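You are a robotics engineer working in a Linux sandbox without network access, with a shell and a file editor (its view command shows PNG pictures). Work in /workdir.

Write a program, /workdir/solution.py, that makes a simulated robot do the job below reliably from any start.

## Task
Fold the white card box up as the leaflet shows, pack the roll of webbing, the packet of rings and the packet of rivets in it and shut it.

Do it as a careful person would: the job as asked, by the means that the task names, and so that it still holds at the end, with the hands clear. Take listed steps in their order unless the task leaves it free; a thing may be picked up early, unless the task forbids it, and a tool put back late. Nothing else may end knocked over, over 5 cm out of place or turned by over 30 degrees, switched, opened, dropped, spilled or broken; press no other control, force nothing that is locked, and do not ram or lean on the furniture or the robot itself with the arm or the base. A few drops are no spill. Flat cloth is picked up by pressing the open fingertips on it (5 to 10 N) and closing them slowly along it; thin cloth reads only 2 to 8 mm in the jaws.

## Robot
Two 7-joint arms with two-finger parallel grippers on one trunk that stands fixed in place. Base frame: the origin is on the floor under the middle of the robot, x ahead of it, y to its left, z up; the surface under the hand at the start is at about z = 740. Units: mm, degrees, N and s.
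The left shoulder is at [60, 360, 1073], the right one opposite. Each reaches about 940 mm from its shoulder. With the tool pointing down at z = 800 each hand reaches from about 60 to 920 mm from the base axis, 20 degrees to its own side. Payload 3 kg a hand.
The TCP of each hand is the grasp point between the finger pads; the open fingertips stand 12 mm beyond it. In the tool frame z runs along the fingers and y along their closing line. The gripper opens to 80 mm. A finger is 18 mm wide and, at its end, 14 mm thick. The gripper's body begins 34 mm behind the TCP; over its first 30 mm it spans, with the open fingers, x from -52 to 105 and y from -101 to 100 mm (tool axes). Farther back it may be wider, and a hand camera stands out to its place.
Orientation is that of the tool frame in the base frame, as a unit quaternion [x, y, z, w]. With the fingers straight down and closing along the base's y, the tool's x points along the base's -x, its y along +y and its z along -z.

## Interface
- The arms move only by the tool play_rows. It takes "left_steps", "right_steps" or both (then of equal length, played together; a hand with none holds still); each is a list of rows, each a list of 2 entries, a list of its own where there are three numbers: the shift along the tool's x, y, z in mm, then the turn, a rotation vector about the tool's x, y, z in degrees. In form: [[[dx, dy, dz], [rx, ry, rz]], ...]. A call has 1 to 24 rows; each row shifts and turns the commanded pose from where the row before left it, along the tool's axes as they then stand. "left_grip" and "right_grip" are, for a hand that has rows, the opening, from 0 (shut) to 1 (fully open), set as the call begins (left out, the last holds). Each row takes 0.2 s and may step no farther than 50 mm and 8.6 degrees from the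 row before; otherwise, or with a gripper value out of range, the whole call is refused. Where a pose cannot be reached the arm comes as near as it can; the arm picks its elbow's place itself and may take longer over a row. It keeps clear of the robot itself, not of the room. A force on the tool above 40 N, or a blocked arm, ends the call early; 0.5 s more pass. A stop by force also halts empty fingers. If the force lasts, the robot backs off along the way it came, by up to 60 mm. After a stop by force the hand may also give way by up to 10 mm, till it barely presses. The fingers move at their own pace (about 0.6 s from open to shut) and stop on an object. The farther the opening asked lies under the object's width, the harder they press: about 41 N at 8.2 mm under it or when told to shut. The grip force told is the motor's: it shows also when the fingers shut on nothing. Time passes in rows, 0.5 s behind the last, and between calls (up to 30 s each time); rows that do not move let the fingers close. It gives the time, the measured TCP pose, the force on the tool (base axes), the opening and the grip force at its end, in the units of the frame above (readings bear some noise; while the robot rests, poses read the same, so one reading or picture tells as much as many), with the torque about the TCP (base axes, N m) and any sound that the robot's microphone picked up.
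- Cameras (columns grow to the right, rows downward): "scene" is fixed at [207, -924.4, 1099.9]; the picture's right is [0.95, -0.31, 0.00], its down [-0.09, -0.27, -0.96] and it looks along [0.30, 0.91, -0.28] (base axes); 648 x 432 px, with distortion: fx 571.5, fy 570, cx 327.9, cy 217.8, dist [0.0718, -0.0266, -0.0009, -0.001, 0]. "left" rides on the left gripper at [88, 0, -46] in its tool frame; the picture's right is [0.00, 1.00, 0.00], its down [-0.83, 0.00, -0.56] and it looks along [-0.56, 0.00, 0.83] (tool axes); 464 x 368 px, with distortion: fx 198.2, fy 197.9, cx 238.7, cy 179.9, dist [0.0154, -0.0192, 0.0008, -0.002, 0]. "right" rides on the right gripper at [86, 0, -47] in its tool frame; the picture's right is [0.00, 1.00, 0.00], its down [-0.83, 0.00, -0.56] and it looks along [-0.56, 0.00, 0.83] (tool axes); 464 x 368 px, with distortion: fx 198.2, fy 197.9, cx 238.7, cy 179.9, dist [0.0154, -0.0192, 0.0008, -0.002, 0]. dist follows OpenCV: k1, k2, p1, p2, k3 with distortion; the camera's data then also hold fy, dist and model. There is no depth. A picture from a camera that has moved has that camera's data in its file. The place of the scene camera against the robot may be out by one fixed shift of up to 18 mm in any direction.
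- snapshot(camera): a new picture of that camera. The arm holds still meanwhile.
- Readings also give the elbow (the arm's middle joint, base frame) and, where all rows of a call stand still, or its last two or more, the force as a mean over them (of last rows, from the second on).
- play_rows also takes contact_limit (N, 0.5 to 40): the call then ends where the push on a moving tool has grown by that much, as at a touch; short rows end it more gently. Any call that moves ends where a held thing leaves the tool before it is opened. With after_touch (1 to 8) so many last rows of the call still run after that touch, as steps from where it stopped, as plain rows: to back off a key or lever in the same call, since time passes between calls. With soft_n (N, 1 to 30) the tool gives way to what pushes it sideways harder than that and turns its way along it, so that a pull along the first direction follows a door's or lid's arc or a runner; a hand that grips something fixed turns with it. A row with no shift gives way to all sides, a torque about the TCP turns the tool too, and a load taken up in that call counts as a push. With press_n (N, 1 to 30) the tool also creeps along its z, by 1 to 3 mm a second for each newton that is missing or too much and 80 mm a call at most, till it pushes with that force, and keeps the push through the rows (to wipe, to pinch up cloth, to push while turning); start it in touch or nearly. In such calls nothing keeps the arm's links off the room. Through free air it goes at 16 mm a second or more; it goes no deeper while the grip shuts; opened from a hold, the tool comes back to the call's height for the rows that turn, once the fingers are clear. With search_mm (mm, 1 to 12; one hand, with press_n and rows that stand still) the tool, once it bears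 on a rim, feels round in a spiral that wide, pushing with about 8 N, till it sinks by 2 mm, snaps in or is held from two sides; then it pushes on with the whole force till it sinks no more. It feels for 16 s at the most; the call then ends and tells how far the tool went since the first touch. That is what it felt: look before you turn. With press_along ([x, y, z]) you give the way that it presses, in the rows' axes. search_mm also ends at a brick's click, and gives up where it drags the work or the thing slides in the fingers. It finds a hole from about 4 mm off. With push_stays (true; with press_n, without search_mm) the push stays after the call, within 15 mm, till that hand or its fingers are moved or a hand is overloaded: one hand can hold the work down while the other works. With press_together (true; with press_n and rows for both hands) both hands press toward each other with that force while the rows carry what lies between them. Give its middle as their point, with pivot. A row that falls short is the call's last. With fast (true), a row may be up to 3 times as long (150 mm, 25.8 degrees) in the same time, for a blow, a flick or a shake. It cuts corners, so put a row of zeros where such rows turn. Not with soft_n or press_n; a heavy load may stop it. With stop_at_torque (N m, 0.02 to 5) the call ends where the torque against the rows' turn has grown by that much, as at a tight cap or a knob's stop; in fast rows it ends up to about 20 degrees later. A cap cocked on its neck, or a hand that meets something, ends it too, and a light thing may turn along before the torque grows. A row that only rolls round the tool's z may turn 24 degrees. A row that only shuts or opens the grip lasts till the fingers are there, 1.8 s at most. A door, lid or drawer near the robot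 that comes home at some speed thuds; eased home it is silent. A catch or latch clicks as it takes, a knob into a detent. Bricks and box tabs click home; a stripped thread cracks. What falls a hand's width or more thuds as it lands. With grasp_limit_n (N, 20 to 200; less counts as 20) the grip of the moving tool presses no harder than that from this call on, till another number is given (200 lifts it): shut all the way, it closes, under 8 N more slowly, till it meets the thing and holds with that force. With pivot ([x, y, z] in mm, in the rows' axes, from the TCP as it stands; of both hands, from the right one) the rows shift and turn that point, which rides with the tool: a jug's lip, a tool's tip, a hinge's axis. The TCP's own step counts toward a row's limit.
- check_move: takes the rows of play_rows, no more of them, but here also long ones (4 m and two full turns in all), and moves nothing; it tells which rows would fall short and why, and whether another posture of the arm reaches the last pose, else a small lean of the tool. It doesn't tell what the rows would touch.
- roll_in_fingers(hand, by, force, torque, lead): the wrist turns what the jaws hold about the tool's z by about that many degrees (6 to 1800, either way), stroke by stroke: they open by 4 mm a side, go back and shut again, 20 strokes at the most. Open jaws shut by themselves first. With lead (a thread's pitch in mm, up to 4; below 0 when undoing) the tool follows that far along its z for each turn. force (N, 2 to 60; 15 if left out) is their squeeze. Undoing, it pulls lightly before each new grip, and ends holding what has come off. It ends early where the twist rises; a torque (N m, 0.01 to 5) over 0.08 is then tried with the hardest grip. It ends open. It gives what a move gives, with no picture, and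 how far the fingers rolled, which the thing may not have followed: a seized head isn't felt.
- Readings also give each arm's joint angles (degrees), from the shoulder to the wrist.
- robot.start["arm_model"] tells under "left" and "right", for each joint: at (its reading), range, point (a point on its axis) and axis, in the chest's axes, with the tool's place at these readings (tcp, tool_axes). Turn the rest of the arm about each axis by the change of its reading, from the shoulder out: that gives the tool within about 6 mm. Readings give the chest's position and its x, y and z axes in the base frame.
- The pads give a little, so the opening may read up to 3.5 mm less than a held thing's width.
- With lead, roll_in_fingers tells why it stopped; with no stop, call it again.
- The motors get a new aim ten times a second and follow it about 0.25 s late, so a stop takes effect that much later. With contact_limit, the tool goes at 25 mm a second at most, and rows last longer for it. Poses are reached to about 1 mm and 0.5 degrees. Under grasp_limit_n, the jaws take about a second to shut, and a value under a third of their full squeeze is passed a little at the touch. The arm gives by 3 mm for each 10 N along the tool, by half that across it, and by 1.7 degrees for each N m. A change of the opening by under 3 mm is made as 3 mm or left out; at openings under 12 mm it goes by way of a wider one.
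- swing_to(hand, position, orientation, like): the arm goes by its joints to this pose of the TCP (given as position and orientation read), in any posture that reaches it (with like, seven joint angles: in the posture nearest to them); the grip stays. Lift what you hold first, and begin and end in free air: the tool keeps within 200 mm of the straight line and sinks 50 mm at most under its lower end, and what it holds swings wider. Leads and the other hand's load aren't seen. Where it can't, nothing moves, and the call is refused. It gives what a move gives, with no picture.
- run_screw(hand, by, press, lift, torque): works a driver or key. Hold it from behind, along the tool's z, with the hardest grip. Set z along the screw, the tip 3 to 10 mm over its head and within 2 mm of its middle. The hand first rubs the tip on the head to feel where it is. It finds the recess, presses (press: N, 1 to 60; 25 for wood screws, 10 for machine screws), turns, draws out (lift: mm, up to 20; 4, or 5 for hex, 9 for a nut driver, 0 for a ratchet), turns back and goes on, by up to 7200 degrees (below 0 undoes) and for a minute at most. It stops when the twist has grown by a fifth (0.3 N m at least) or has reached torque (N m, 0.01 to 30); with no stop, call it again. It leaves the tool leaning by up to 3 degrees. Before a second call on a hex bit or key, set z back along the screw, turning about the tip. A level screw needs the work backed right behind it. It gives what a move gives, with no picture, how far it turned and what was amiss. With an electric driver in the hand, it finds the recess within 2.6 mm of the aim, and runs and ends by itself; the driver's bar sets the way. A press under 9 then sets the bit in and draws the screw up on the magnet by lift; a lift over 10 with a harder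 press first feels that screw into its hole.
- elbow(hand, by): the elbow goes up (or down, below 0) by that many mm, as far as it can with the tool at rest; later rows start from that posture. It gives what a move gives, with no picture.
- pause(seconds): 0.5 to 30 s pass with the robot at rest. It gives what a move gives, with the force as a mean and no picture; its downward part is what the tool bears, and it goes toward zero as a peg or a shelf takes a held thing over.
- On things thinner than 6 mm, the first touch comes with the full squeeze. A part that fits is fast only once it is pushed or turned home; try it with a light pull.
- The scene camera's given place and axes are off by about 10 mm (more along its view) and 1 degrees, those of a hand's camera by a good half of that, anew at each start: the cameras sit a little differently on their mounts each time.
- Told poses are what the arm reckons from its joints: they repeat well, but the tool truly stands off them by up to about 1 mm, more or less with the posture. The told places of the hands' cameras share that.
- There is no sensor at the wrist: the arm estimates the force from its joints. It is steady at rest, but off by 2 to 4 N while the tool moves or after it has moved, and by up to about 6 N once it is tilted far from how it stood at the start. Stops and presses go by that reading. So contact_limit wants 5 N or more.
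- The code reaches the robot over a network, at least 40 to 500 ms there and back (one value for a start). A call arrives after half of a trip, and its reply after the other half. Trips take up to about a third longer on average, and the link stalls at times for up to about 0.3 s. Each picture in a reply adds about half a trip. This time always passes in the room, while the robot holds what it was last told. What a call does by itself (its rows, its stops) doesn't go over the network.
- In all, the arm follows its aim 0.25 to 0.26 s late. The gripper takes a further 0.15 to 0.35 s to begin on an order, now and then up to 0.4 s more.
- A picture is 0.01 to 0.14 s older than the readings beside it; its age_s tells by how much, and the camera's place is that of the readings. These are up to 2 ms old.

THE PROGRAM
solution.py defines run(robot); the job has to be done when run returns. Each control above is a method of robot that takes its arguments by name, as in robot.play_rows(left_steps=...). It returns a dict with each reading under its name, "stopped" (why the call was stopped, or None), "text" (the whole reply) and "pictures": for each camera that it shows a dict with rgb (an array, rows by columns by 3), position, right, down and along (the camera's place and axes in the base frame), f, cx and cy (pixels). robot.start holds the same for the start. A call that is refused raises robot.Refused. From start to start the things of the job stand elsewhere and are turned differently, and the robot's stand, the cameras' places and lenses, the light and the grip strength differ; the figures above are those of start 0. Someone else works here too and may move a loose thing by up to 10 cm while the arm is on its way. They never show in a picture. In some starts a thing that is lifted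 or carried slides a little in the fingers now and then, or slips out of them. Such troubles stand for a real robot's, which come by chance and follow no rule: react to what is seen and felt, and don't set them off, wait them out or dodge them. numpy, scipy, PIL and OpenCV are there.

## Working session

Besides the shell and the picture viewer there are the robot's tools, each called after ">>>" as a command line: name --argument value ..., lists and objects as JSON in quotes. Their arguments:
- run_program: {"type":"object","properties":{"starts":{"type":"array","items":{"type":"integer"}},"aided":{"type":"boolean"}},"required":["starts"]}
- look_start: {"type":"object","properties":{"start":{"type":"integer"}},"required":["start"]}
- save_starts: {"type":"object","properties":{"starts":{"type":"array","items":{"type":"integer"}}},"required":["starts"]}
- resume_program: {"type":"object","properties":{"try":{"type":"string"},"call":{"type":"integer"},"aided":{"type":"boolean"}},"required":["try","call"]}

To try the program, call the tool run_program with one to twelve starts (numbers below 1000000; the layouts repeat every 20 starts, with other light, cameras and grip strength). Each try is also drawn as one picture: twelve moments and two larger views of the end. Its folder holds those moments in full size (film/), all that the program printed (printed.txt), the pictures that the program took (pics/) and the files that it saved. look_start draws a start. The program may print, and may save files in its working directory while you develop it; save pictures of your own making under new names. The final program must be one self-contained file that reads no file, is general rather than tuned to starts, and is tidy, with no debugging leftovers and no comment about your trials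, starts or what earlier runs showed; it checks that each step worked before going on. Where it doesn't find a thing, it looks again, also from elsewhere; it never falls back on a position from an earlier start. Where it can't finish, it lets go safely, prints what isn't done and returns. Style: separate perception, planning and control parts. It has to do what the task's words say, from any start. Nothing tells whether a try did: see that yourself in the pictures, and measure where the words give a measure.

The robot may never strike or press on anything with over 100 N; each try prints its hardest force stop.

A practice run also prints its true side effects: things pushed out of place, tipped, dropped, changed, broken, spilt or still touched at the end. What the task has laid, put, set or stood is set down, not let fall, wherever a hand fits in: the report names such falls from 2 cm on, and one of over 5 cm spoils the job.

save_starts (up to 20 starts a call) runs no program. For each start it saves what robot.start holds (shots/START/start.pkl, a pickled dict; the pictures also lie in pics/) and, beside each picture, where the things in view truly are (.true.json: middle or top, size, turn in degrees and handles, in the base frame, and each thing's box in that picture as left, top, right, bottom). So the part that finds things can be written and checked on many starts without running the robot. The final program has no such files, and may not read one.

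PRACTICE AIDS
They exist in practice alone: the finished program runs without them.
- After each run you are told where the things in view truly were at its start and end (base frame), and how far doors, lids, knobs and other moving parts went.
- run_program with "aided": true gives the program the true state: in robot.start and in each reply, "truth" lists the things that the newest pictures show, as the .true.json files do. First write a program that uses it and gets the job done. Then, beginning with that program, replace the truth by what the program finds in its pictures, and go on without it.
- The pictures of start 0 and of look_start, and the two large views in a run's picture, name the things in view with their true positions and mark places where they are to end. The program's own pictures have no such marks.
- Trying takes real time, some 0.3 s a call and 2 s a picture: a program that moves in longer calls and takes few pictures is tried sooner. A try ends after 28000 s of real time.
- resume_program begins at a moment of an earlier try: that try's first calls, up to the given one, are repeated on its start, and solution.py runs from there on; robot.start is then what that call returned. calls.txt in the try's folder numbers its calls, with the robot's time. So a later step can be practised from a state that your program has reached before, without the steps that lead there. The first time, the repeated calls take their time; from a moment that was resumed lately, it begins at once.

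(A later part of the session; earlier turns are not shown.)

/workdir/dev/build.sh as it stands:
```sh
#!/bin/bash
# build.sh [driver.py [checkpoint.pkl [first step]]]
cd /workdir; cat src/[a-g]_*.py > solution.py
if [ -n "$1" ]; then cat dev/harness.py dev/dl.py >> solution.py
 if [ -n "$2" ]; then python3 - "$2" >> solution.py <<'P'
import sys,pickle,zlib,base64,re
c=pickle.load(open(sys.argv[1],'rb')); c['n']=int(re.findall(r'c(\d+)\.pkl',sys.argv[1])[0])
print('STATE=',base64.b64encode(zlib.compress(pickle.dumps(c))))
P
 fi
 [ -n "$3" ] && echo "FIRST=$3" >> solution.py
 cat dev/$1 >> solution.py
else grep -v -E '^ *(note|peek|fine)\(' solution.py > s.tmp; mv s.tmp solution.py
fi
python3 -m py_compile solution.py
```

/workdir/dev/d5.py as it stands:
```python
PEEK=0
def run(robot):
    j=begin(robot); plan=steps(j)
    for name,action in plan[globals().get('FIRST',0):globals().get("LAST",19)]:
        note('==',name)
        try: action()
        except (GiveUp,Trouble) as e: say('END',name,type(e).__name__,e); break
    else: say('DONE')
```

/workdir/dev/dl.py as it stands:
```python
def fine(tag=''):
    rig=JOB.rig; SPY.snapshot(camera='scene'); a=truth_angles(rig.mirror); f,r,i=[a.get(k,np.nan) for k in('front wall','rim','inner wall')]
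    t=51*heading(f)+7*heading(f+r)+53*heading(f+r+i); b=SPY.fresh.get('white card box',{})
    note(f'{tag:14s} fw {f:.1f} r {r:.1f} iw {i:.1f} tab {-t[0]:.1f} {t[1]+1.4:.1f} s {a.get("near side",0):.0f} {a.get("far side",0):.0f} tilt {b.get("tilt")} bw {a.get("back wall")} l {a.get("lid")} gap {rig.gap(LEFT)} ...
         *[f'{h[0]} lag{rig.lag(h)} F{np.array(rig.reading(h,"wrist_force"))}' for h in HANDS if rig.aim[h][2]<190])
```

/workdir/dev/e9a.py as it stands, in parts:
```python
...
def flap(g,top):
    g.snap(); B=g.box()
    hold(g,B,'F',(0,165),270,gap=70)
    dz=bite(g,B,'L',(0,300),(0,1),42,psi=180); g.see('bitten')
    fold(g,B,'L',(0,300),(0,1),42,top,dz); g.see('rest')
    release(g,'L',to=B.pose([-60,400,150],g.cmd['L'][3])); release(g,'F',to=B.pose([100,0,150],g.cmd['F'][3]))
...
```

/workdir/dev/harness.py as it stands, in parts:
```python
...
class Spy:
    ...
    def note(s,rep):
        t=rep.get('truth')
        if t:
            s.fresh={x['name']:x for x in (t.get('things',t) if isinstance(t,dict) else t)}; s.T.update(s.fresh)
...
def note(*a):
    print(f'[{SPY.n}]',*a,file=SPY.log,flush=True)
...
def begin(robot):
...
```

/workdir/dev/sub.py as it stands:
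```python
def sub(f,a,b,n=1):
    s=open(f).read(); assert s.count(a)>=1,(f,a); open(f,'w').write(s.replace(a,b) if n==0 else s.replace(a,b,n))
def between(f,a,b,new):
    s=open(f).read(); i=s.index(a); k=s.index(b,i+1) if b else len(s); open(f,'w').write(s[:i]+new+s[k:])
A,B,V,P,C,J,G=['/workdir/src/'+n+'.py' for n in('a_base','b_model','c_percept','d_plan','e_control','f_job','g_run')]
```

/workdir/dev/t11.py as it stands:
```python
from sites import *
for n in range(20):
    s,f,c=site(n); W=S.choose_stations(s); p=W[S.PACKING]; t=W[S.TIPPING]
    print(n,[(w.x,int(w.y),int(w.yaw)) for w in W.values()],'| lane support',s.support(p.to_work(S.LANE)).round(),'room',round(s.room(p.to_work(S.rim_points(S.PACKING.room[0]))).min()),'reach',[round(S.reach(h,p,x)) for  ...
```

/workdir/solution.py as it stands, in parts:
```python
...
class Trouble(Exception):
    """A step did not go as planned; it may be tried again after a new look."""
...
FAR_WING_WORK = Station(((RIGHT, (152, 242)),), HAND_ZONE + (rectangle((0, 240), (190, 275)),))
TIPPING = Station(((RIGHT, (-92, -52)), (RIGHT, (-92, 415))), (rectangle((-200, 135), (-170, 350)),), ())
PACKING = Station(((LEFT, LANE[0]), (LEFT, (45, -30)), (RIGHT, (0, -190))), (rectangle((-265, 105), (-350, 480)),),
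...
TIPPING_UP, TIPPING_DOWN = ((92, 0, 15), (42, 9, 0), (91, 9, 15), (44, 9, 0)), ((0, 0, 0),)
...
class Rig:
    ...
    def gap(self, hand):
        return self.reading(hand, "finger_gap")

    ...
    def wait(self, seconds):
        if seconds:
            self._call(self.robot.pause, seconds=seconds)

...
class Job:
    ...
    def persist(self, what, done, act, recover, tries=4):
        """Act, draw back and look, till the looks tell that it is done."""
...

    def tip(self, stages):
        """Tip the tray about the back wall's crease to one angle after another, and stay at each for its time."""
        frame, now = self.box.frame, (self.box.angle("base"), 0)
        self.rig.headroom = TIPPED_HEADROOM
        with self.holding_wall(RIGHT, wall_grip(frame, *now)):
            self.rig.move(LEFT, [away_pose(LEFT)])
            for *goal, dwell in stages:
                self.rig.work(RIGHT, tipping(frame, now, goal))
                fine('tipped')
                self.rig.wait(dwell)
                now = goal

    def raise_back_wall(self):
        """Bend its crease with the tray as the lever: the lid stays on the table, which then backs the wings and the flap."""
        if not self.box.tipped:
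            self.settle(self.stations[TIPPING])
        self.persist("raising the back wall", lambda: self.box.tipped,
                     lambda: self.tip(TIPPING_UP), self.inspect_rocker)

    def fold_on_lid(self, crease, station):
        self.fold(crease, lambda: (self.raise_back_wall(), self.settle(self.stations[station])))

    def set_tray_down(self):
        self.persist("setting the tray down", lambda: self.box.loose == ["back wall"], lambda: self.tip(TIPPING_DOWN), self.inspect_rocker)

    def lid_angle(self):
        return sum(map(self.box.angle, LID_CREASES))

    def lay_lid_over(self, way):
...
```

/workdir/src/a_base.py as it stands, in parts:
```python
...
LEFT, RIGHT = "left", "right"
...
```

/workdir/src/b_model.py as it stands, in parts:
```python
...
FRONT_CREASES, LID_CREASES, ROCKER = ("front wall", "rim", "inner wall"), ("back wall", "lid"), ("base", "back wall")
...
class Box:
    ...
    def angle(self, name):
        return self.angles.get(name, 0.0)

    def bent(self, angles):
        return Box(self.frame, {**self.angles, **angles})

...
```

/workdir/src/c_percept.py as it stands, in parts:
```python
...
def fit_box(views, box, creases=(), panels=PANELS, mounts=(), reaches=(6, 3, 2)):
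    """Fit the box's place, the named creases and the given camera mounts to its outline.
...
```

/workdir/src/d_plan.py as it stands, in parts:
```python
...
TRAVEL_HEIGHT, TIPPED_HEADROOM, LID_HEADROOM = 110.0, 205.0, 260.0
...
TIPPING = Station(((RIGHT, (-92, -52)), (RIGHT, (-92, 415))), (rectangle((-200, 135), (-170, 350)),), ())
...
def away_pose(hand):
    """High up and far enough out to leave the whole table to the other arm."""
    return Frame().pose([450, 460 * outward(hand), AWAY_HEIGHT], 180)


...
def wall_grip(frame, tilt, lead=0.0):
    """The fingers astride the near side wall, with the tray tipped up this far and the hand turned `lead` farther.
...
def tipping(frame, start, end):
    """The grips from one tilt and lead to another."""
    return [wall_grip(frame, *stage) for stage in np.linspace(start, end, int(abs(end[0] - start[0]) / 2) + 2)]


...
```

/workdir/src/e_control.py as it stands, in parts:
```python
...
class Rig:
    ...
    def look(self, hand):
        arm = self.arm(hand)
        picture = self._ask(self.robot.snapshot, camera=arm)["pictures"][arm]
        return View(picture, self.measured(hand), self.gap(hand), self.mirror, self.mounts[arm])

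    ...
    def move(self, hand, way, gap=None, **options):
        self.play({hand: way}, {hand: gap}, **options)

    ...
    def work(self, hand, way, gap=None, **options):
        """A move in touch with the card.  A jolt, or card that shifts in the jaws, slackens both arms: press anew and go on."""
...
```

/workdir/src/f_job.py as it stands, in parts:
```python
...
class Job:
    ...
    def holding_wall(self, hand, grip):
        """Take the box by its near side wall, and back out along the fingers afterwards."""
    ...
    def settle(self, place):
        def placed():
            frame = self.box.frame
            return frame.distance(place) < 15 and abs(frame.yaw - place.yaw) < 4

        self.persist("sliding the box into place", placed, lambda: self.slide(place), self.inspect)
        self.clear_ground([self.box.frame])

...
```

View /workdir/view/a.png

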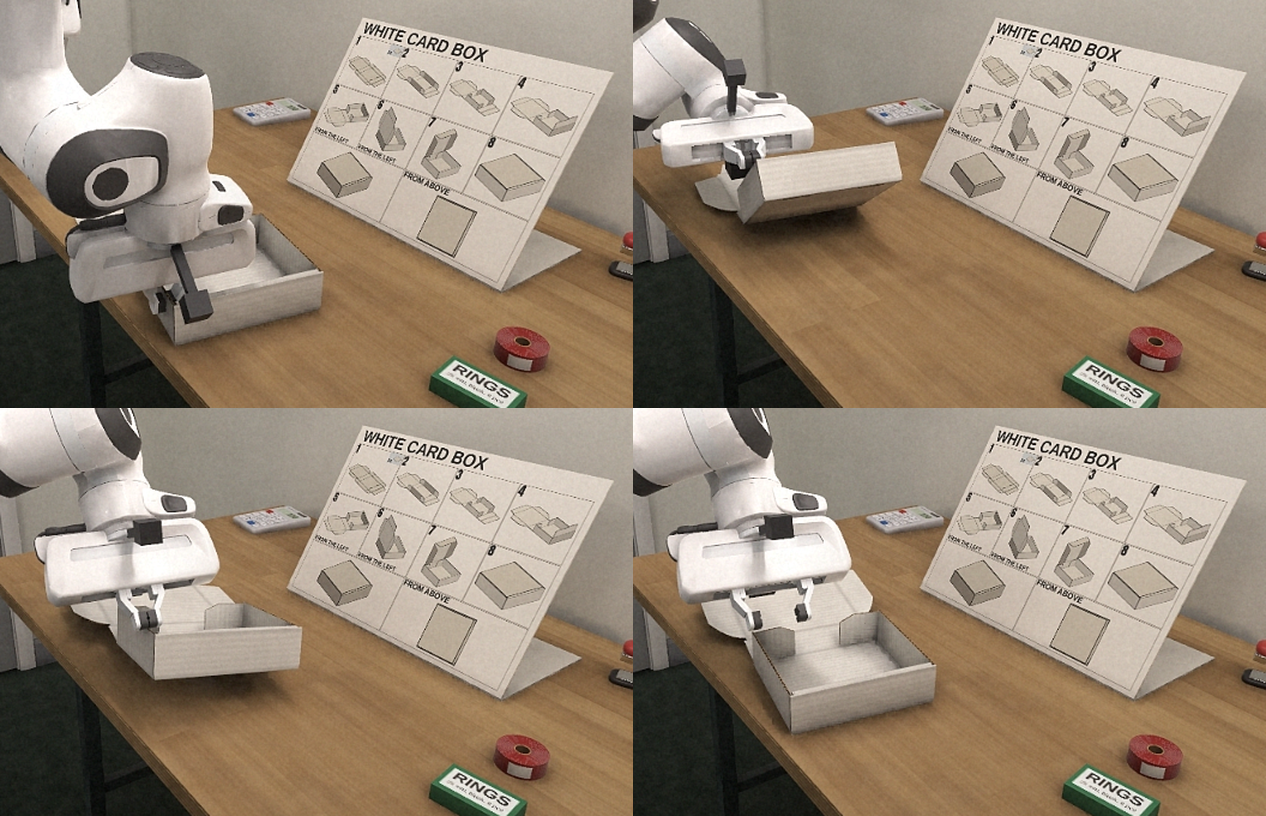

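```bash
cd /workdir; cat src/b_model.py; sed -n '1,290p' src/c_percept.py; tail -20 runs/122_start28/printed.txt | cut -c1-200
```

```text
# ======================================================================================
# The box and the things to pack
# ======================================================================================
# The box's own frame has its origin under the middle of the base and y toward the lid; +x is the
# side far from the robot.  A crease's angle is 0 while flat and 90 in the finished box.  The base's
# own angle tells how far the box is tipped up about the back wall's crease.

CARD = 2.8
FAR, NEAR = 1, -1
WALL_DEPTH, RIM_DEPTH, INNER_DEPTH, LID_DEPTH, TUCK_DEPTH = 51.0, 7.0, 50.0, 163.0, 42.5
SIDE_HINGE, EAR_HINGE, WING_HINGE = 91.5, 83.2, 87.0
FRONT_HINGE, BACK_HINGE = -86.6, 86.6
RIM_HINGE = FRONT_HINGE - WALL_DEPTH
INNER_HINGE = RIM_HINGE - RIM_DEPTH
LID_HINGE = BACK_HINGE + WALL_DEPTH
FLAP_HINGE = LID_HINGE + LID_DEPTH
WALL_TOP, DOUBLE_WALL = 54.0, 9.5
FRONT_CREASES, LID_CREASES, ROCKER = ("front wall", "rim", "inner wall"), ("back wall", "lid"), ("base", "back wall")
SHUT = {"back wall": 88.0, "lid": 92.0, "flap": 88.0}


def part(sign, name):
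    return ("far " if sign == FAR else "near ") + name


@dataclass(frozen=True)
class Panel:
    parent: str
    hinge: tuple
    axis: tuple
    outline: list


def cut_pattern():
    def whole(half):
        return half + [(-x, y) for x, y in reversed(half)]

    def strip(parent, hinge, end, root_width, end_width):
        return Panel(parent, (0, hinge), (np.sign(end - hinge), 0), whole([(root_width, hinge), (end_width, end)]))

    panels = {
        "base": strip("", BACK_HINGE, FRONT_HINGE, SIDE_HINGE, SIDE_HINGE),
        "front wall": strip("base", FRONT_HINGE, RIM_HINGE, 93, 93),
        "rim": strip("front wall", RIM_HINGE, INNER_HINGE, 90, 90),
        "inner wall": strip("rim", INNER_HINGE, INNER_HINGE - INNER_DEPTH, 88.3, 85.8),
        "back wall": strip("base", BACK_HINGE, LID_HINGE, 92, 92),
        "lid": strip("back wall", LID_HINGE, FLAP_HINGE, WING_HINGE, WING_HINGE),
        "flap": strip("lid", FLAP_HINGE, FLAP_HINGE + TUCK_DEPTH, 81.5, 70.2),
    }
    for sign in (FAR, NEAR):
        side = part(sign, "side")
        for name, parent, hinge, axis, outline in (
            ("side", "base", (sign * SIDE_HINGE, 0), (0, -sign),
             [(SIDE_HINGE, -83.2), (142.6, -83.2), (142.6, 83.2), (SIDE_HINGE, 83.2)]),
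            ("front ear", side, (0, -EAR_HINGE), (-1, 0),
             [(94, -144.3), (131, -144.3), (140.6, -124.6), (140.6, -83.2), (94, -83.2)]),
            ("back ear", side, (0, EAR_HINGE), (1, 0),
             [(94, 83.2), (140.6, 83.2), (140.6, 120.4), (131, 140.6), (94, 140.6)]),
            ("wing", "lid", (sign * WING_HINGE, 0), (0, -sign),
             [(87, 143.4), (104, 150), (118, 167.4), (129.6, 191.4), (129.6, 276.4), (87, 293.4)]),
            ("tab", "inner wall", (0, 0), (1, 0), [(33, -197.5), (67, -197.5), (67, -194.6), (33, -194.6)]),
        ):
            panels[part(sign, name)] = Panel(parent, hinge, axis, [(sign * x, y) for x, y in outline])
    return panels


PANELS = cut_pattern()


@dataclass(frozen=True)
class Box:
    """Where the box lies and how far each crease is folded."""
    frame: Frame
    angles: dict = field(default_factory=dict)

    def angle(self, name):
        return self.angles.get(name, 0.0)

    def bent(self, angles):
        return Box(self.frame, {**self.angles, **angles})

    @property
    def tipped(self):
        return self.angle("base") > 25

    @property
    def loose(self):
        """The angles at which the tray or the lid hangs in the air, and which any touch may change a little."""
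        return [name for name in ROCKER if self.angle(name) > 5]

    def placements(self):
        """For each panel the turn and shift that take flat-card points into the work frame."""
        placed = {"": (self.frame.axes, self.frame.origin)}
        for name, panel in PANELS.items():
            turn, shift = placed[panel.parent]
            if self.angle(name):
                fold = rotation(np.r_[panel.axis, 0] * self.angle(name))
                hinge = np.r_[panel.hinge, CARD / 2]
                turn, shift = turn @ fold, turn @ (hinge - fold @ hinge) + shift
            placed[name] = turn, shift
        return placed

    def slabs(self):
        """For each panel the corners of its two faces."""
        placed = self.placements()
        return {name: np.array([[(x, y, z) for x, y in panel.outline] for z in (0, CARD)]) @ placed[name][0].T
                + placed[name][1] for name, panel in PANELS.items()}


@dataclass(frozen=True)
class Goods:
    """A thing to pack: its size, its colour against the table's wood and its berth in the box."""
    name: str
    length: float
    width: float
    height: float
    round: bool
    hue: tuple
    berth: Frame

    @property
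    def radius(self):
        return np.linalg.norm(self.corners()[:, :2], axis=1).max()

    def corners(self):
        if self.round:
            ring = [(self.length / 2 * cos(a), self.width / 2 * sin(a)) for a in range(0, 360, 15)]
        else:
            ring = [(a * self.length / 2, b * self.width / 2) for a, b in ((1, 1), (-1, 1), (-1, -1), (1, -1))]
        return np.array([(x, y, z) for z in (0, self.height) for x, y in ring])


GOODS = (
    Goods("roll of webbing", 52, 52, 20, True, (0.65, 0.26), Frame(-40, -9)),
    Goods("packet of rings", 80, 46, 20, False, (-0.6, 0.0), Frame(0, 52)),
    Goods("packet of rivets", 62, 40, 20, False, (0.08, -0.83), Frame(38, -22)),
)


# ======================================================================================
# Perception
# ======================================================================================

USUAL_WOOD = np.array([0.23, -0.33, 4.7])
CARD_HUE = np.array([-0.2, 0.3])
SHADOW = -0.45


class View:
    """A hand camera's picture, freed of lens distortion, with the camera placed in the work frame.

    `mount` holds the camera's shift (mm) and turn (degrees) against its told place, in its own
    axes, and how far bright things bloom in its pictures (pixels).
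    """

    def __init__(self, picture, hand_pose, gap, mirror, mount):
        flip = np.array([1.0, mirror, 1.0])
        self.told_place = (np.asarray(picture["position"]) - [0, 0, TABLE_Z]) * flip
        self.told_axes = np.array([picture[k] for k in ("right", "down", "along")]).T * flip[:, None]
        self.mount = mount
        self.hand_pose = hand_pose
        self.focus = np.array([picture["f"], picture.get("fy", picture["f"])])
        self.centre = np.array([picture["cx"], picture["cy"]])
        lens = np.array([[self.focus[0], 0, self.centre[0]], [0, self.focus[1], self.centre[1]], [0, 0, 1]])
        self.shape = picture["rgb"].shape[:2]
        maps = cv2.initUndistortRectifyMap(lens, np.asarray(picture.get("dist", np.zeros(5)), float), None, lens,
                                           self.shape[::-1], cv2.CV_32FC1)
        self.rgb = cv2.remap(picture["rgb"].astype(np.float32), *maps, cv2.INTER_CUBIC).clip(0, 255)
        inside = cv2.remap(np.ones(self.shape, np.uint8), *maps, cv2.INTER_NEAREST)
        inside = cv2.erode(inside, np.ones((7, 7), np.uint8), borderValue=0)
        self.usable = (inside > 0) & ~self._own_hand(hand_pose, gap)
        self._colours()

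    def _own_hand(self, pose, gap):
        half = gap / 2
        pieces = [[(x, s * y, z) for x in (-10, 10) for y, z in ((half - 2, 13), (half + 15, 13), (half - 2, -34), (half + 29, -34))]
                  for s in (-1, 1)]
        pieces.append([(x, y, -34) for x in (-30, 33) for y in (-100, 100)])
        mask = np.zeros(self.shape, np.uint8)
        for piece in pieces:
            pixels = self.project(pose[:3] + np.array(piece) @ attitude(pose).T)
            cv2.fillConvexPoly(mask, cv2.convexHull(pixels.round().astype(np.int32)), 1)
        return cv2.dilate(mask, np.ones((31, 31), np.uint8)) > 0

    def _colours(self):
        """Hue and brightness against the table's wood, which takes out the camera's colour cast."""
        red, green, blue = np.log(cv2.GaussianBlur(self.rgb, (0, 0), 0.7) + 4).transpose(2, 0, 1)
        colour = np.dstack([red - green, blue - green, green])
        woody = self.usable & (abs(colour[..., 0] - 0.25) < 0.15) & (abs(colour[..., 1] + 0.38) < 0.17) & (green > 3.8)
        colour -= np.median(colour[woody], axis=0) if woody.sum() > 1000 else USUAL_WOOD
        self.hue, self.light = colour[..., :2], colour[..., 2]
        toward_card = self.hue @ CARD_HUE / (CARD_HUE @ CARD_HUE)
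        off_line = np.linalg.norm(self.hue - toward_card.clip(0, 1.3)[..., None] * CARD_HUE, axis=2)
        self.card = toward_card.clip(0, 1) * (off_line < 0.15) * (self.light > SHADOW)
        self.wood = (np.linalg.norm(self.hue / [0.09, 0.14], axis=2) < 1) & (self.light > -0.9)

    def mirror(self):
        self.told_place = self.told_place * [1, -1, 1]
        self.told_axes = self.told_axes * [[1], [-1], [1]]

    def camera(self, mount=None):
        mount = self.mount if mount is None else mount
        return self.told_place + self.told_axes @ mount[:3], self.told_axes @ rotation(mount[3:6])

    def project(self, points, mount=None):
        place, axes = self.camera(mount)
        local = (np.asarray(points, float) - place) @ axes
        return local[..., :2] / np.maximum(local[..., 2:], 5.0) * self.focus + self.centre

    def rays(self, pixels):
        return np.c_[(np.asarray(pixels, float) - self.centre) / self.focus, np.ones(len(pixels))] @ self.camera()[1].T

    def on_plane(self, pixels, z):
        place, rays = self.camera()[0], self.rays(pixels)
        return place + rays * ((z - place[2]) / np.minimum(rays[:, 2], -0.05))[:, None]

    def cover(self, slabs):
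        """Which pixels the given convex slabs hide."""
        mask = np.zeros(self.shape, np.uint8)
        for corners in slabs:
            pixels = self.project(corners.reshape(-1, 3)).clip(-2e4, 2e4)
            cv2.fillConvexPoly(mask, cv2.convexHull((pixels * 16).round().astype(np.int32)), 1, shift=4)
        return mask


def sample(image, pixels, order=1):
    return ndimage.map_coordinates(image, [pixels[..., 1], pixels[..., 0]], order=order,
                                   output=np.float32 if order else None)


def edge_points(outline, spacing=5.0):
    """Points along the edges of a panel's two faces, and the edges' directions there."""
    points, tangents = [], []
    corners = np.array(outline, float)
    for a, b in zip(corners, np.roll(corners, -1, axis=0)):
        length = np.linalg.norm(b - a)
        for along in np.arange(3.0, length - 2.0, spacing):
            for z in (0.0, CARD):
                points.append([*(a + (b - a) * along / length), z])
                tangents.append([*(b - a) / length, 0.0])
    return np.array(points), np.array(tangents)


EDGES = {name: edge_points(panel.outline) for name, panel in PANELS.items()}
EDGE_PANEL = np.concatenate([[name] * len(points) for name, (points, _) in EDGES.items()])


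def bounding_planes(name):
    """The outward normals and offsets of a flat panel's surfaces, and which are white: cut edges are brown."""
    corners = np.array(PANELS[name].outline, float)
    middles = (corners + np.roll(corners, -1, axis=0)) / 2
    normals = np.array([unit(side[::-1] * [1, -1]) for side in middles - corners])
    normals *= np.sign(((middles - corners.mean(axis=0)) * normals).sum(axis=1))[:, None]
    creased = [any(cv2.pointPolygonTest(np.float32(panel.outline), tuple(middle), True) > -0.3
                   for neighbour, panel in PANELS.items() if neighbour != name and "tab" not in neighbour) for middle in middles]
    return (np.vstack([np.c_[normals, np.zeros(len(normals))], [0, 0, -1], [0, 0, 1]]),
            np.r_[(middles * normals).sum(axis=1), 0, CARD], np.array(creased + [True, True]))


PLANES = {name: bounding_planes(name) for name in PANELS}


def shows_white(view, box, pixels):
    """Whether the rays through these pixels meet a white surface of the box first."""
    place, rays, placed = view.camera()[0], view.rays(pixels), box.placements()
    nearest, white = np.full(len(rays), np.inf), np.zeros(len(rays), bool)
    for name, (normals, offsets, colours) in PLANES.items():
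        turn, shift = placed[name]
        normals = normals @ turn.T
        slope = normals @ rays.T + 1e-12
        reach = (offsets + normals @ (shift - place))[:, None] / slope
        entries = np.where(slope < 0, reach, -np.inf)
        entry = entries.max(axis=0)
        hit = (entry < np.where(slope > 0, reach, np.inf).min(axis=0)) & (entry < nearest)
        nearest[hit], white[hit] = entry[hit], colours[entries[:, hit].argmax(axis=0)]
    return white


def placed_edges(box):
    placed = box.placements()
    points = np.vstack([EDGES[name][0] @ placed[name][0].T + placed[name][1] for name in PANELS])
    tangents = np.vstack([EDGES[name][1] @ placed[name][0].T for name in PANELS])
    return points, tangents


@dataclass
class Matches:
    """Points of the box's outline in a view, and where the picture has that outline."""
    view: View
    index: np.ndarray
    normals: np.ndarray
    found: np.ndarray
    expected: int

    def errors(self, points, mount):
        return ((self.view.project(points[self.index], mount) - self.found) * self.normals).sum(axis=1) + mount[6]


def match_outline(view, box, reach, panels=PANELS):
    """Look, within `reach` pixels, for the places where the white of these panels should end."""
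    index = np.flatnonzero(np.isin(EDGE_PANEL, list(panels)))
    points, tangents = (values[index] for values in placed_edges(box))
    pixels = view.project(points)
    along = view.project(points + tangents) - pixels
    size = np.linalg.norm(along, axis=1)
    normals = along[:, ::-1] * [1, -1] / np.maximum(size, 1e-6)[:, None]
    white = np.array([shows_white(view, box, pixels + distance * normals) for distance in (-2.2, -1.2, -0.3, 0.3, 1.2, 2.2)])
    backward = white[3]
    normals[backward] *= -1
    white[:, backward] = white[::-1, backward]
    keep = white[:3].all(axis=0) & ~white[3:5].any(axis=0) & (size > 0.15)
    for distance in (-reach, reach):
        keep &= sample(view.usable, pixels + distance * normals, 0)
    index, pixels, normals = index[keep], pixels[keep], normals[keep]

    steps = np.arange(-reach - 1.0, reach + 1.01, 0.5)
    profile = sample(view.rgb[..., 2], pixels[:, None] + steps[:, None] * normals[:, None])
    drop = profile[:, :-3] - profile[:, 3:]
    best = drop[:, 1:-1].argmax(axis=1) + 1
    rows = np.arange(len(index))
    before, peak, after = (drop[rows, best + k] for k in (-1, 0, 1))
    offset = steps[best] + 0.75 + 0.25 * (after - before) / np.maximum(2 * peak - before - after, 1e-3)
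    good = (peak > 0.14 * profile[rows, best]) & (peak >= before) & (peak >= after)
    good &= sample(view.card, pixels + (offset - 2.5)[:, None] * normals) > 0.4
    found = pixels + offset[:, None] * normals
    lit = sample(view.light, pixels - 2.5 * normals) > SHADOW
    return Matches(view, index[good], normals[good], found[good], int((lit | good).sum()))


def fit_box(views, box, creases=(), panels=PANELS, mounts=(), reaches=(6, 3, 2)):
    """Fit the box's place, the named creases and the given camera mounts to its outline.

    The mounts are changed in place.  Gives the box and the share of its outline that agrees.
    """
    def unpack(values):
        fitted = Box(Frame(*values[:3]), {**box.angles, **dict(zip(creases, values[3:]))})
        return fitted, {id(m): v for m, v in zip(mounts, values[3 + len(creases):].reshape(-1, 7))}

    def errors(values):
        fitted, trial = unpack(values)
        points = placed_edges(fitted)[0]
        return np.concatenate([m.errors(points, trial.get(id(m.view.mount), m.view.mount)) for m in matches])

    values = np.r_[box.frame.x, box.frame.y, box.frame.yaw, [box.angle(c) for c in creases], np.ravel(mounts)]
    prior = np.r_[values[:3 + len(creases)], np.zeros(7 * len(mounts))]
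    spread = np.r_[20, 20, 10, [10] * len(creases), [6, 6, 6, 0.6, 0.6, 0.6, 0.3] * len(mounts)]
    for reach in reaches:
        matches = [match_outline(view, unpack(values)[0], reach, panels) for view in views]
        if sum(len(m.index) for m in matches) < 20:
            return box, 0.0

        def cost(trial, scale=reach / 4):
            error = errors(trial)
            return np.r_[np.sign(error) * scale * np.sqrt(np.log1p((error / scale) ** 2)), (trial - prior) / spread]

        values = least_squares(cost, values, x_scale=spread, max_nfev=12).x
        for mount in mounts:
            mount[:] = unpack(values)[1][id(mount)]
    return unpack(values)[0], float((abs(errors(values)) < 1.0).sum() / sum(m.expected for m in matches))


class TableMap:
    """The table from above in square cells: where card, bare wood and other things were seen."""
    CELL = 4.0
    LOW, HIGH = np.array([60.0, -800.0]), np.array([1160.0, 800.0])

    def __init__(self, views):
        xs, ys = (np.arange(a, b, self.CELL) for a, b in zip(self.LOW, self.HIGH))
        self.points = np.stack(np.meshgrid(xs, ys, [0.0], indexing="ij"), axis=-1)[:, :, 0]
        seen, card = np.zeros((2, len(xs), len(ys)), np.float32)
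        self.wood = np.zeros(seen.shape, bool)
        for view in views:
            pixels = view.project(self.points)
            usable = sample(view.usable, pixels, 0)
            seen += usable
            card += usable * sample(view.card, pixels)
            self.wood |= usable & sample(view.wood, pixels, 0)
        self.seen = seen > 0
        self.card = card / np.maximum(seen, 1)

    def cells(self, points):
        """Columns and rows, as OpenCV counts them, of points on the table."""
        return ((np.asarray(points)[..., :2] - self.LOW) / self.CELL)[..., ::-1]

    def footprint(self, bodies):
        mask = np.zeros(self.wood.shape, np.uint8)
        for corners in bodies:
            cells = self.cells(np.reshape(corners, (-1, np.shape(corners)[-1])))
            cv2.fillConvexPoly(mask, cv2.convexHull((cells * 16).round().astype(np.int32)), 1, shift=4)
        return mask > 0


def find_blank(views):
    """Search the whole table for the flat box; its place is then good to about a centimetre."""
    table = TableMap(views)
    half = 90
    evidence = np.pad((table.card - 0.5) * table.seen, half).astype(np.float32)
    best = (-np.inf, None)
    for yaw in range(0, 360, 4):
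        shape = np.zeros((2 * half + 1, 2 * half + 1), np.uint8)
        for corners in Box(Frame(0, 0, yaw)).slabs().values():
            cells = corners.reshape(-1, 3)[:, 1::-1] / table.CELL + half
            cv2.fillConvexPoly(shape, cv2.convexHull(cells.round().astype(np.int32)), 1)
        rim = cv2.dilate(shape, np.ones((9, 9), np.uint8)) - shape
        score = cv2.matchTemplate(evidence, (shape / shape.sum() - rim / rim.sum()).astype(np.float32), cv2.TM_CCORR)
        cell = np.unravel_index(score.argmax(), score.shape)
        best = max(best, (score[cell], Frame(*table.points[cell][:2], wrap(yaw))), key=lambda pair: pair[0])
    return Box(best[1]) if best[0] > 0.5 else None


def family(names):
    """The named panels and all that hang on them."""
    found = list(names)
    for name, panel in PANELS.items():
        if panel.parent in found and name not in found:
            found.append(name)
    return found


def best_guess(view, box, guesses):
    """The box with that set of crease angles which best explains both the white area and the cut edges."""
    evidence = (view.card - 0.5) * view.usable

    def score(bent):
        edges = match_outline(view, bent, 2, family(guesses[0]))
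        return (evidence * view.cover(bent.slabs().values())).sum() + 3 * len(edges.index) - edges.expected

[210] STOP ['__enter__', 'pinching', 'work'] stopped in row 1 (left hand): the force on the tool passed its limit at 40 N (the readings are from after the stop); the commanded pose is n
[241] STOP ['latch', 'pinch_walls', 'work'] stopped in row 2 (right hand): the held thing left the tool; the commanded pose is now the measured one
[325] STOP ['succeeds', 'tip', 'work'] right hand out of reach, approached as far as the arm can: row 23 (row 23: the arm is stretched; short by 4.0 mm and 1.0 degrees)
[326] STOP ['succeeds', 'tip', 'work'] right hand out of reach, approached as far as the arm can: row 1 (row 1: the arm is stretched; short by 5.0 mm and 1.0 degrees)
[327] STOP ['succeeds', 'tip', 'work'] right hand out of reach, approached as far as the arm can: row 1 (row 1: the arm is stretched; short by 5.0 mm and 1.0 degrees)
[330] STOP ['tip', '__exit__', 'holding_wall'] right hand out of reach, approached as far as the arm can: row 1 (row 1: the arm is stretched; short by 15.0 mm and 0.0 degrees)
raising the back wall: right hand out of reach, approached as far as the arm can: row 1 (row 1: the arm is stretched; short by 15.0 mm and 0.0 degrees)
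[348] STOP ['succeeds', 'tip', 'work'] right hand out of reach, approached as far as the arm can: row 23 (row 23: the arm is stretched; short by 5.0 mm and 2.0 degrees)
[349] STOP ['succeeds', 'tip', 'work'] right hand out of reach, approached as far as the arm can: row 1 (row 1: the arm is stretched; short by 9.0 mm and 3.0 degrees)
[350] STOP ['succeeds', 'tip', 'work'] right hand out of reach, approached as far as the arm can: row 1 (row 1: the arm is stretched; short by 9.0 mm and 3.0 degrees)
[353] STOP ['tip', '__exit__', 'holding_wall'] right hand out of reach, approached as far as the arm can: row 1 (row 1: the arm is stretched; short by 15.0 mm and 0.0 degrees)
raising the back wall: right hand out of reach, approached as far as the arm can: row 1 (row 1: the arm is stretched; short by 15.0 mm and 0.0 degrees)
[371] STOP ['succeeds', 'tip', 'work'] right hand out of reach, approached as far as the arm can: row 22 (row 22: the arm is stretched; short by 5.0 mm and 2.0 degrees)
[372] STOP ['succeeds', 'tip', 'work'] right hand out of reach, approached as far as the arm can: row 1 (row 1: the arm is stretched; short by 8.0 mm and 3.0 degrees)
[373] STOP ['succeeds', 'tip', 'work'] right hand out of reach, approached as far as the arm can: row 1 (row 1: the arm is stretched; short by 8.0 mm and 3.0 degrees)
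[376] STOP ['tip', '__exit__', 'holding_wall'] right hand out of reach, approached as far as the arm can: row 1 (row 1: the arm is stretched; short by 15.0 mm and 0.0 degrees)
raising the back wall: right hand out of reach, approached as far as the arm can: row 1 (row 1: the arm is stretched; short by 15.0 mm and 0.0 degrees)
END raising the back wall GiveUp no success in raising the back wall
```

```bash
cd /workdir; cat > dev/e_slip.py <<'E'
PEEK=0
def run(robot):
    j=begin(robot); rig=j.rig
    j.settle(j.stations[TIPPING])
    frame=j.box.frame; now=(0,0); rig.headroom=TIPPED_HEADROOM
    with j.holding_wall(RIGHT, wall_grip(frame,*now)):
        rig.move(LEFT,[away_pose(LEFT)])
        for goal in ((0,0),(46,0),(92,0),(42,9),(91,9),(44,9)):
            rig.work(RIGHT,tipping(frame,now,goal)); fine(f'tip {goal}'); now=goal
            v=rig.look(RIGHT); t=goal[0]
            b=j.box.bent({'base':t,'back wall':t}); s,a=fit_box([v],b,ROCKER,reaches=(6,3)); note('   fit',round(a,2),s.frame,[round(s.angle(k)) for k in ROCKER])
E
bash dev/build.sh e_slip.py runs/122_start28/c272.pkl; sed -n '268,276p' runs/122_start28/calls.txt; sed -n 290,409p src/c_percept.py
```

```text
268 579.0 s swing_to
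269 581.4 s play_rows
270 582.6 s swing_to
271 585.3 s play_rows
272 585.6 s snapshot
273 588.8 s play_rows
274 589.7 s swing_to
275 593.6 s play_rows
276 593.9 s snapshot

    return max((box.bent(guess) for guess in guesses), key=score)


def relocate(view, box, span):
    """The box at that place, within `span` of its last one, where it covers the most white."""
    evidence = (view.card - 0.5) * view.usable
    slabs, frame = [box.frame.to_local(corners) for corners in box.slabs().values()], box.frame
    for far, step, turns in ((span, 30, range(-44, 45, 11)), (20, 10, range(-8, 9, 4)), (4, 4, (-1.5, 0, 1.5))):
        shifts = range(-far, far + 1, step)
        frame = max((frame.carry(Frame(*change)) for change in product(shifts, shifts, turns)),
                    key=lambda trial: (evidence * view.cover(map(trial.to_work, slabs))).sum())
    return replace(box, frame=frame)


def track_box(view, box, unknowns):
    """The box, followed from where it was last known, or None.  Each unknown lists guesses at some creases' angles."""
    changed = list({name: None for guesses in unknowns for name in guesses[0]})
    steady = [name for name in PANELS if name not in family(changed)]
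    if not steady:
        return track_box(view, best_guess(view, box, unknowns[0]), unknowns[1:])
    loose = [name for name in box.loose if name not in changed]
    fitted, agreed = fit_box([view], box, loose, steady, reaches=(10, 5, 3))
    for span in (120, 270):
        if agreed < 0.5:
            fitted, agreed = fit_box([view], relocate(view, box, span), loose, steady, reaches=(10, 5, 3))
    note('track', round(agreed, 2))
    if agreed < 0.5:
        return None
    for guesses in unknowns:
        fitted = best_guess(view, fitted, guesses)
    return fit_box([view], fitted, changed + loose, reaches=(4, 2))[0]


def fit_shut(view, box):
    """The box as it lies, if the view shows it with its lid down; shutting may have pushed it forward."""
    shut = box.bent(SHUT)
    nearest, _ = max((fit_box([view], replace(shut, frame=shut.frame.carry(Frame(0, shift))), reaches=(4, 2))
                      for shift in range(-20, 6, 5)), key=lambda fit: fit[1])
    fitted, agreed = fit_box([view], nearest, creases=LID_CREASES, reaches=(3, 2))
    note('fit_shut', agreed, [round(fitted.angle(k), 1) for k in LID_CREASES])
    return fitted if agreed > 0.6 and sum(map(fitted.angle, LID_CREASES)) > 177 else None


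@dataclass(frozen=True)
class Sighting:
    """One of the goods as it lies: `goods` has the size it shows that way up."""
    goods: Goods
    frame: Frame
    misfit: float

    def corners(self):
        return self.frame.to_work(self.goods.corners())


def ways_up(goods):
    on_edge = replace(goods, width=goods.height, height=goods.width, round=False)
    return (goods, on_edge) if goods.round else (goods, on_edge, replace(on_edge, length=goods.width, height=goods.length))


def colour_masks(view, goods):
    """The pixels of the thing's colour, and these with the ones that glare has washed out."""
    hue = np.array(goods.hue)
    strength = view.hue @ hue / (hue @ hue)
    off_hue = np.linalg.norm(view.hue - strength[..., None] * hue, axis=2)
    greenish = hue[0] < 0
    lit = view.light > (-1.0 if greenish else -1.8)
    colour = lit & (strength > (0.55 if greenish else 0.3)) & (off_hue < 0.3)
    across = CARD_HUE[::-1] * [1, -1]
    return [colour, colour | (lit & (view.hue @ across / (hue @ across) > 0.15))]


def rides_along(goods, before, after):
    """Whether the thing between the fingers has kept its place in the picture while the hand moved."""
    near = before.cover([before.hand_pose[:3] + goods.corners() * [1.6, 1.6, 3] - [0, 0, 40]]) > 0
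    first, second = (colour_masks(view, goods)[0] & near for view in (before, after))
    note('rides', round((first & second).sum() / max(1, (first | second).sum()), 2), first.sum())
    return (first & second).sum() > 0.72 * max(200, (first | second).sum())


def coloured_patches(view, goods):
    """Whole patches of the thing's colour, with the white label on them."""
    masks = colour_masks(view, goods)
    colour = masks[0]
    if not goods.round:
        _, labels, stats, _ = cv2.connectedComponentsWithStats((view.card > 0.45).astype(np.uint8), connectivity=4)
        label_size = 1.4 * goods.length * view.focus[0] / (view.camera()[0][2] - goods.height)
        masks[0] = colour | (stats[:, 2:4].max(axis=1) < label_size)[labels]
    border = cv2.dilate((~view.usable).astype(np.uint8), np.ones((3, 3), np.uint8)) > 0
    for mask in masks:
        mask = cv2.morphologyEx((mask & view.usable).astype(np.uint8), cv2.MORPH_CLOSE, np.ones((5, 5), np.uint8))
        _, labels, stats, _ = cv2.connectedComponentsWithStats(mask)
        for label in np.flatnonzero((stats[:, 4] > 60) & (stats[:, 4] < 25000)):
            patch = labels == label
            if (patch & border).sum() <= 3 and colour[patch].mean() > 0.06:
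                yield patch


def find_goods(view, goods, floor=0.0):
    """The patch of the thing's colour that has its shape, or None."""
    directions = np.array([(cos(a), sin(a)) for a in range(0, 360, 10)])
    best = None
    for patch in coloured_patches(view, goods):
        hull = cv2.convexHull(np.argwhere(patch)[:, ::-1].astype(np.float32))[:, 0]
        outline = view.on_plane(hull, floor + goods.height)[:, :2]
        if not 0.6 * goods.length < np.linalg.norm(np.ptp(outline, axis=0)) < 3 * goods.length:
            continue
        reach = (hull @ directions.T).max(axis=0)
        scale = np.linalg.norm(view.camera()[0] - np.r_[outline.mean(axis=0), floor]) / view.focus[0]
        for rank, shape in enumerate(ways_up(goods)):
            def errors(values):
                corners = Frame(*values[:3]).to_work(shape.corners()) + [0, 0, floor]
                return np.r_[(view.project(corners) @ directions.T).max(axis=0) + values[3] - reach, values[3]]

            for yaw in (0,) if shape.round else (0, 60, 120):
                fit = least_squares(errors, [*outline.mean(axis=0), yaw, 0], loss="soft_l1", max_nfev=20)
                misfit = np.sqrt(np.mean(fit.fun ** 2)) * scale + (0.8 if rank else 0.0)
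                if misfit < 1.5 + scale and (best is None or misfit < best.misfit):
                    best = Sighting(shape, Frame(*fit.x[:3]), misfit)
    return best
```

>>> resume_program --try "122_start28" --call 272 --aided true

```text
start 28: the program ran to its end; ended at 667 s after 46 calls; force stops 1, the hardest at 40 N; side effects: none; picture: runs/123_start28/film.png
truly, at the start (base frame, mm): white card box middle [527.0, 5.0, 741.0], turned -19.0 degrees; roll of webbing middle [697.0, -321.0, 750.0], turned -58.0 degrees; white card box inside top [528.0, 7.0, 743.0], turned -19.0 degrees; packet of rings middle [611.0, -428.0, 750.0], turned -79.0 degrees; packet of rivets middle [595.0, 432.0, 750.0], turned 56.0 degrees; white card box lid middle [599.0, 212.0, 741.0], turned to 0.0 degrees (shut 90.0, open 0.0); white card box lid flap middle [633.0, 309.0, 741.0], turned to 0.0 degrees (shut 90.0, open 0.0); white card box right lid wing middle [701.0, 180.0, 741.0], turned to 0.0 degrees (shut 90.0, open 0.0); white card box back wall middle [564.0, 111.0, 741.0], turned to -0.0 degrees (shut 90.0, open 0.0); white card box left lid wing middle [500.0, 251.0, 741.0], turned to 0.0 degrees (shut 90.0, open 0.0); white card box inner wall middle [472.0, -155.0, 741.0], turned to -0.0 degrees (shut 90.0, open 0.0); white card box wall top middle [481.0, -128.0, 741.0], turned to -0.0 degrees (shut 90.0, open 0.0); white card box right back ear middle [675.0, 72.0, 741.0], turned to 0.0 degrees (shut 90.0, open 0.0); white card box right front ear middle [601.0, -139.0, 741.0], turned to -0.0 degrees (shut 90.0, open 0.0); white card box front wall middle [490.0, -101.0, 741.0], turned to -0.0 degrees (shut 90.0, open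 0.0); white card box left back ear middle [454.0, 149.0, 741.0], turned to 0.0 degrees (shut 90.0, open 0.0)
truly, at the end (base frame, mm): white card box middle [510.0, -67.0, 741.0], turned -10.0 degrees; roll of webbing middle [709.0, -410.0, 750.0], turned -58.0 degrees; white card box inside top [511.0, -65.0, 743.0], turned -10.0 degrees; packet of rings middle [611.0, -428.0, 750.0], turned -79.0 degrees; packet of rivets middle [595.0, 432.0, 750.0], turned 56.0 degrees; white card box left side middle [420.0, -51.0, 767.0], turned to 89.7 degrees (shut 90.0, open 0.0); white card box wall top middle [496.0, -149.0, 793.0], turned to 84.0 degrees (shut 90.0, open 0.0); white card box left back ear middle [462.0, 28.0, 767.0], turned to 86.3 degrees (shut 90.0, open 0.0); white card box inner wall middle [497.0, -145.0, 768.0], turned to 95.1 degrees (shut 90.0, open 0.0); white card box front wall middle [496.0, -152.0, 767.0], turned to 89.5 degrees (shut 90.0, open 0.0); white card box back wall middle [529.0, 43.0, 747.0], turned to 12.1 degrees (shut 90.0, open 0.0); white card box right front ear middle [558.0, -159.0, 768.0], turned to 89.6 degrees (shut 90.0, open 0.0); white card box right back ear middle [587.0, 6.0, 767.0], turned to 86.7 degrees (shut 90.0, open 0.0); white card box right side middle [601.0, -82.0, 767.0], turned to 89.0 degrees (shut 90.0, open 0.0); white card box left lid wing middle [442.0, 168.0, 769.0], turned to 0.2 degrees (shut 90.0, open 0.0); white card box lid middle [547.0, 147.0, 768.0], turned to -0.8 degrees (shut 90.0, open 0.0)
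truly, parts that move: white card box lid turns from 90 (shut) to 0 (open) degrees: 0 at the start, -0.8 to 4.8 on the way, -0.8 at the end; white card box lid flap turns from 90 (shut) to 0 (open) degrees: 0 at the start, 0 to 0 on the way, 0 at the end; white card box right lid wing turns from 90 (shut) to 0 (open) degrees: 0 at the start, 0 to 0.4 on the way, 0.4 at the end; white card box back wall turns from 90 (shut) to 0 (open) degrees: -0 at the start, -0.2 to 39.4 on the way, 12.1 at the end; white card box left lid wing turns from 90 (shut) to 0 (open) degrees: 0 at the start, 0 to 0.2 on the way, 0.2 at the end; white card box inner wall turns from 90 (shut) to 0 (open) degrees: -0 at the start, -0 to 119.7 on the way, 95.1 at the end; white card box wall top turns from 90 (shut) to 0 (open) degrees: -0 at the start, -0.4 to 84.3 on the way, 84 at the end; white card box right back ear turns from 90 (shut) to 0 (open) degrees: 0 at the start, -52.5 to 163.8 on the way, 86.7 at the end
[300] STOP ['work'] stopped in row 7 (right hand): the held thing left the tool; the commanded pose is now the measured one
```

```bash
cd /workdir; cat runs/123_start28/log.txt | sed -e 's/fw.*tilt/tilt/' | cut -c1-170; p=runs/123_start28/pics; ls $p | grep png | tr '\n' ' '; 
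```

```text
[276] approach 0.73 [ 0.4 -1.9  0. ] -0.2
[279] held           tilt 0 bw -0.0 l None gap 70.0 2.7 g 35.2 clicks 0 r lag[-0.3 -0.   0. ] F[1.1 0.5 1.8]
[282] free           tilt 0 bw -0.1 l None gap 70.0 43.5 g 0.1 clicks 0 r lag[ 0.1 -0.3  0.1] F[ 0.6 -0.8  1.2]
[288] approach 0.67 [ 2.5 -1.8  0. ] 0.1
[291] held           tilt 0 bw 0.0 l None gap 70.0 2.7 g 35.1 clicks 0 r lag[-0.5  0.4  0.4] F[-0.5  0.3  0.1]
[294] tip (0, 0)     tilt 0 bw 0.0 l -0.0 gap 70.0 2.7 g 34.9 clicks 0 r lag[-0.5  0.4  0.4] F[-0.4  1.  -0.2]
[295]    fit 0.95 Frame(x=np.float64(504.82504434820424), y=np.float64(-118.75587408150838), yaw=np.float64(-10.40556194060925), z=0.0) [-1, 0]
[298] tip (46, 0)    tilt 44 bw 39.4 l 4.4 gap 70.0 2.7 g 35.2 clicks 0 r lag[-0.3  0.3  1.1] F[ 1.9 -2.1  2.2]
[299]    fit 0.84 Frame(x=np.float64(504.8866985996489), y=np.float64(-116.20281220920221), yaw=np.float64(-10.699895834299486), z=0.0) [43, 46]
[302] tip (92, 0)    tilt 0 bw 12.1 l -0.8 gap 70.0 0.0 g 26.9 clicks 0 r lag[0.3 0.9 0.3] F[ 0.1 -2.2 -0.6]
[303]    fit 0.0 Frame(x=505, y=-120.0, yaw=-10.0, z=0.0) [92, 92]
[306] tip (42, 9)    tilt 0 bw 12.1 l None gap 70.0 0.0 g 26.8 clicks 0 r lag[-0.1  0.4  0.2] F[ 1.1 -1.2  0.8]
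[307]    fit 0.0 Frame(x=505, y=-120.0, yaw=-10.0, z=0.0) [42, 42]
[310] tip (91, 9)    tilt 0 bw 12.1 l -0.8 gap 70.0 0.0 g 26.7 clicks 0 r lag[-0.1 -0.4 -0.2] F[-2.4 -1.8 -0.2]
[311]    fit 0.0 Frame(x=505, y=-120.0, yaw=-10.0, z=0.0) [91, 91]
[314] tip (44, 9)    tilt 0 bw 12.1 l None gap 70.0 0.0 g 26.7 clicks 0 r lag[ 0.  -1.4  0.9] F[ 0.9 -0.5  1.1]
[315]    fit 0.0 Frame(x=505, y=-120.0, yaw=-10.0, z=0.0) [44, 44]
[317] free           tilt 0 bw 12.1 l -0.8 gap 70.0 44.2 g 0.1 clicks 0 r lag[-0.3 -1.3  1.3] F[ 0.8 -0.9  1. ]
318_right.png 322_right.png 325_scene.png 328_scene.png 334_right.png 337_scene.png 340_scene.png 341_right.png 344_scene.png 345_right.png 348_scene.png 349_right.png 352_scene.png 353_right.png 356_scene.png 357_right.png 360_scene.png 361_right.png 363_scene.png 
```

```bash
cd /workdir/dev; python3 - <<'E'
from sub import *
sub(P,"(RIGHT, (-92, 415))","(RIGHT, (-92, 440))")
between(J,"    def tip(self, stages):","    def fold_on_lid(",'''    def tip(self, stages):
        """Tip the tray about the back wall's crease to one angle after another, and stay at each for its time.

        The jaws close a little on a wall that slides toward their tips; the tray is then lowered before it is let go.
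        """
        rig, frame, now = self.rig, self.box.frame, (self.box.angle("base"), 0)
        rig.headroom = TIPPED_HEADROOM
        with self.holding_wall(RIGHT, wall_grip(frame, *now)):
            least_gap = rig.gap(RIGHT) - 0.7
            rig.move(LEFT, [away_pose(LEFT)])
            for *goal, dwell in stages:
                rig.work(RIGHT, tipping(frame, now, goal))
                fine('tipped')
                if rig.gap(RIGHT) < least_gap:
                    rig.work(RIGHT, tipping(frame, goal, (min(goal[0], 12 if rig.gap(RIGHT) > 1 else 60), 0)))
                    raise Trouble("the wall has slipped in the fingers")
                rig.wait(dwell)
                now = goal

    def raise_back_wall(self):
        """Bend its crease with the tray as the lever: the lid stays on the table, which then backs the wings and the flap."""
        def tip_up():
            self.settle(self.stations[TIPPING])
            self.tip(TIPPING_UP)

        self.persist("raising the back wall", lambda: self.box.tipped, tip_up, self.inspect_rocker, tries=5)

''')
E
python3 t11.py | cut -d'|' -f1; cd ..; bash dev/build.sh d5.py runs/122_start28/c272.pkl 9; echo "LAST=11" >> solution.py
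```

```text
0 [(470, -105, -10), (470, -105, -10), (445, -105, -5), (475, -105, -5), (505, -105, -10)] 
1 [(440, -105, -5), (375, -105, -5), (345, -105, -10), (440, -105, -5), (465, -105, -10)] 
2 [(500, -105, -10), (500, -105, -10), (455, -105, -10), (475, -105, -5), (500, -105, -10)] 
3 [(485, -105, -5), (485, -105, -5), (440, -105, -5), (485, -105, -5), (510, -105, -10)] 
4 [(465, -105, -10), (465, -105, -10), (420, -105, -10), (460, -120, -10), (465, -105, -10)] 
5 [(405, -105, -10), (375, -105, -10), (345, -105, -5), (405, -105, -10), (460, -105, -10)] 
6 [(425, -105, -5), (380, -105, -10), (345, -105, -10), (425, -105, -5), (435, -105, -10)] 
7 [(550, -105, -10), (550, -105, -10), (505, -105, -10), (500, -120, -5), (550, -105, -10)] 
8 [(535, -105, -10), (495, -105, -10), (490, -105, -5), (500, -120, -5), (560, -105, -10)] 
9 [(450, -105, -10), (370, -105, -10), (375, -105, -10), (430, -105, -10), (450, -105, -10)] 
10 [(460, -105, -5), (400, -105, -10), (365, -105, -10), (460, -105, -5), (490, -105, -10)] 
11 [(460, -105, -5), (395, -105, -5), (395, -105, -5), (460, -105, -5), (480, -105, -10)] 
12 [(500, -105, -10), (500, -105, -10), (460, -105, -10), (475, -105, -5), (500, -105, -10)] 
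13 [(475, -105, -10), (430, -105, -10), (410, -105, -10), (460, -120, -10), (475, -105, -10)] 
14 [(465, -105, -5), (410, -105, -10), (395, -105, -5), (465, -105, -5), (490, -105, -10)] 
15 [(480, -105, -10), (480, -105, -10), (445, -105, -10), (475, -105, -5), (510, -105, -10)] 
16 [(415, -105, -5), (415, -105, -5), (350, -105, -10), (415, -105, -5), (425, -105, -10)] 
17 [(500, -105, -10), (500, -105, -10), (460, -105, -10), (475, -105, -5), (500, -105, -10)] 
18 [(445, -105, -10), (415, -105, -10), (395, -105, -5), (460, -120, -10), (495, -105, -10)] 
19 [(590, -140, -10), (585, -105, -5), (585, -225, -5), (610, -195, -5), (655, -70, -10)] 
```

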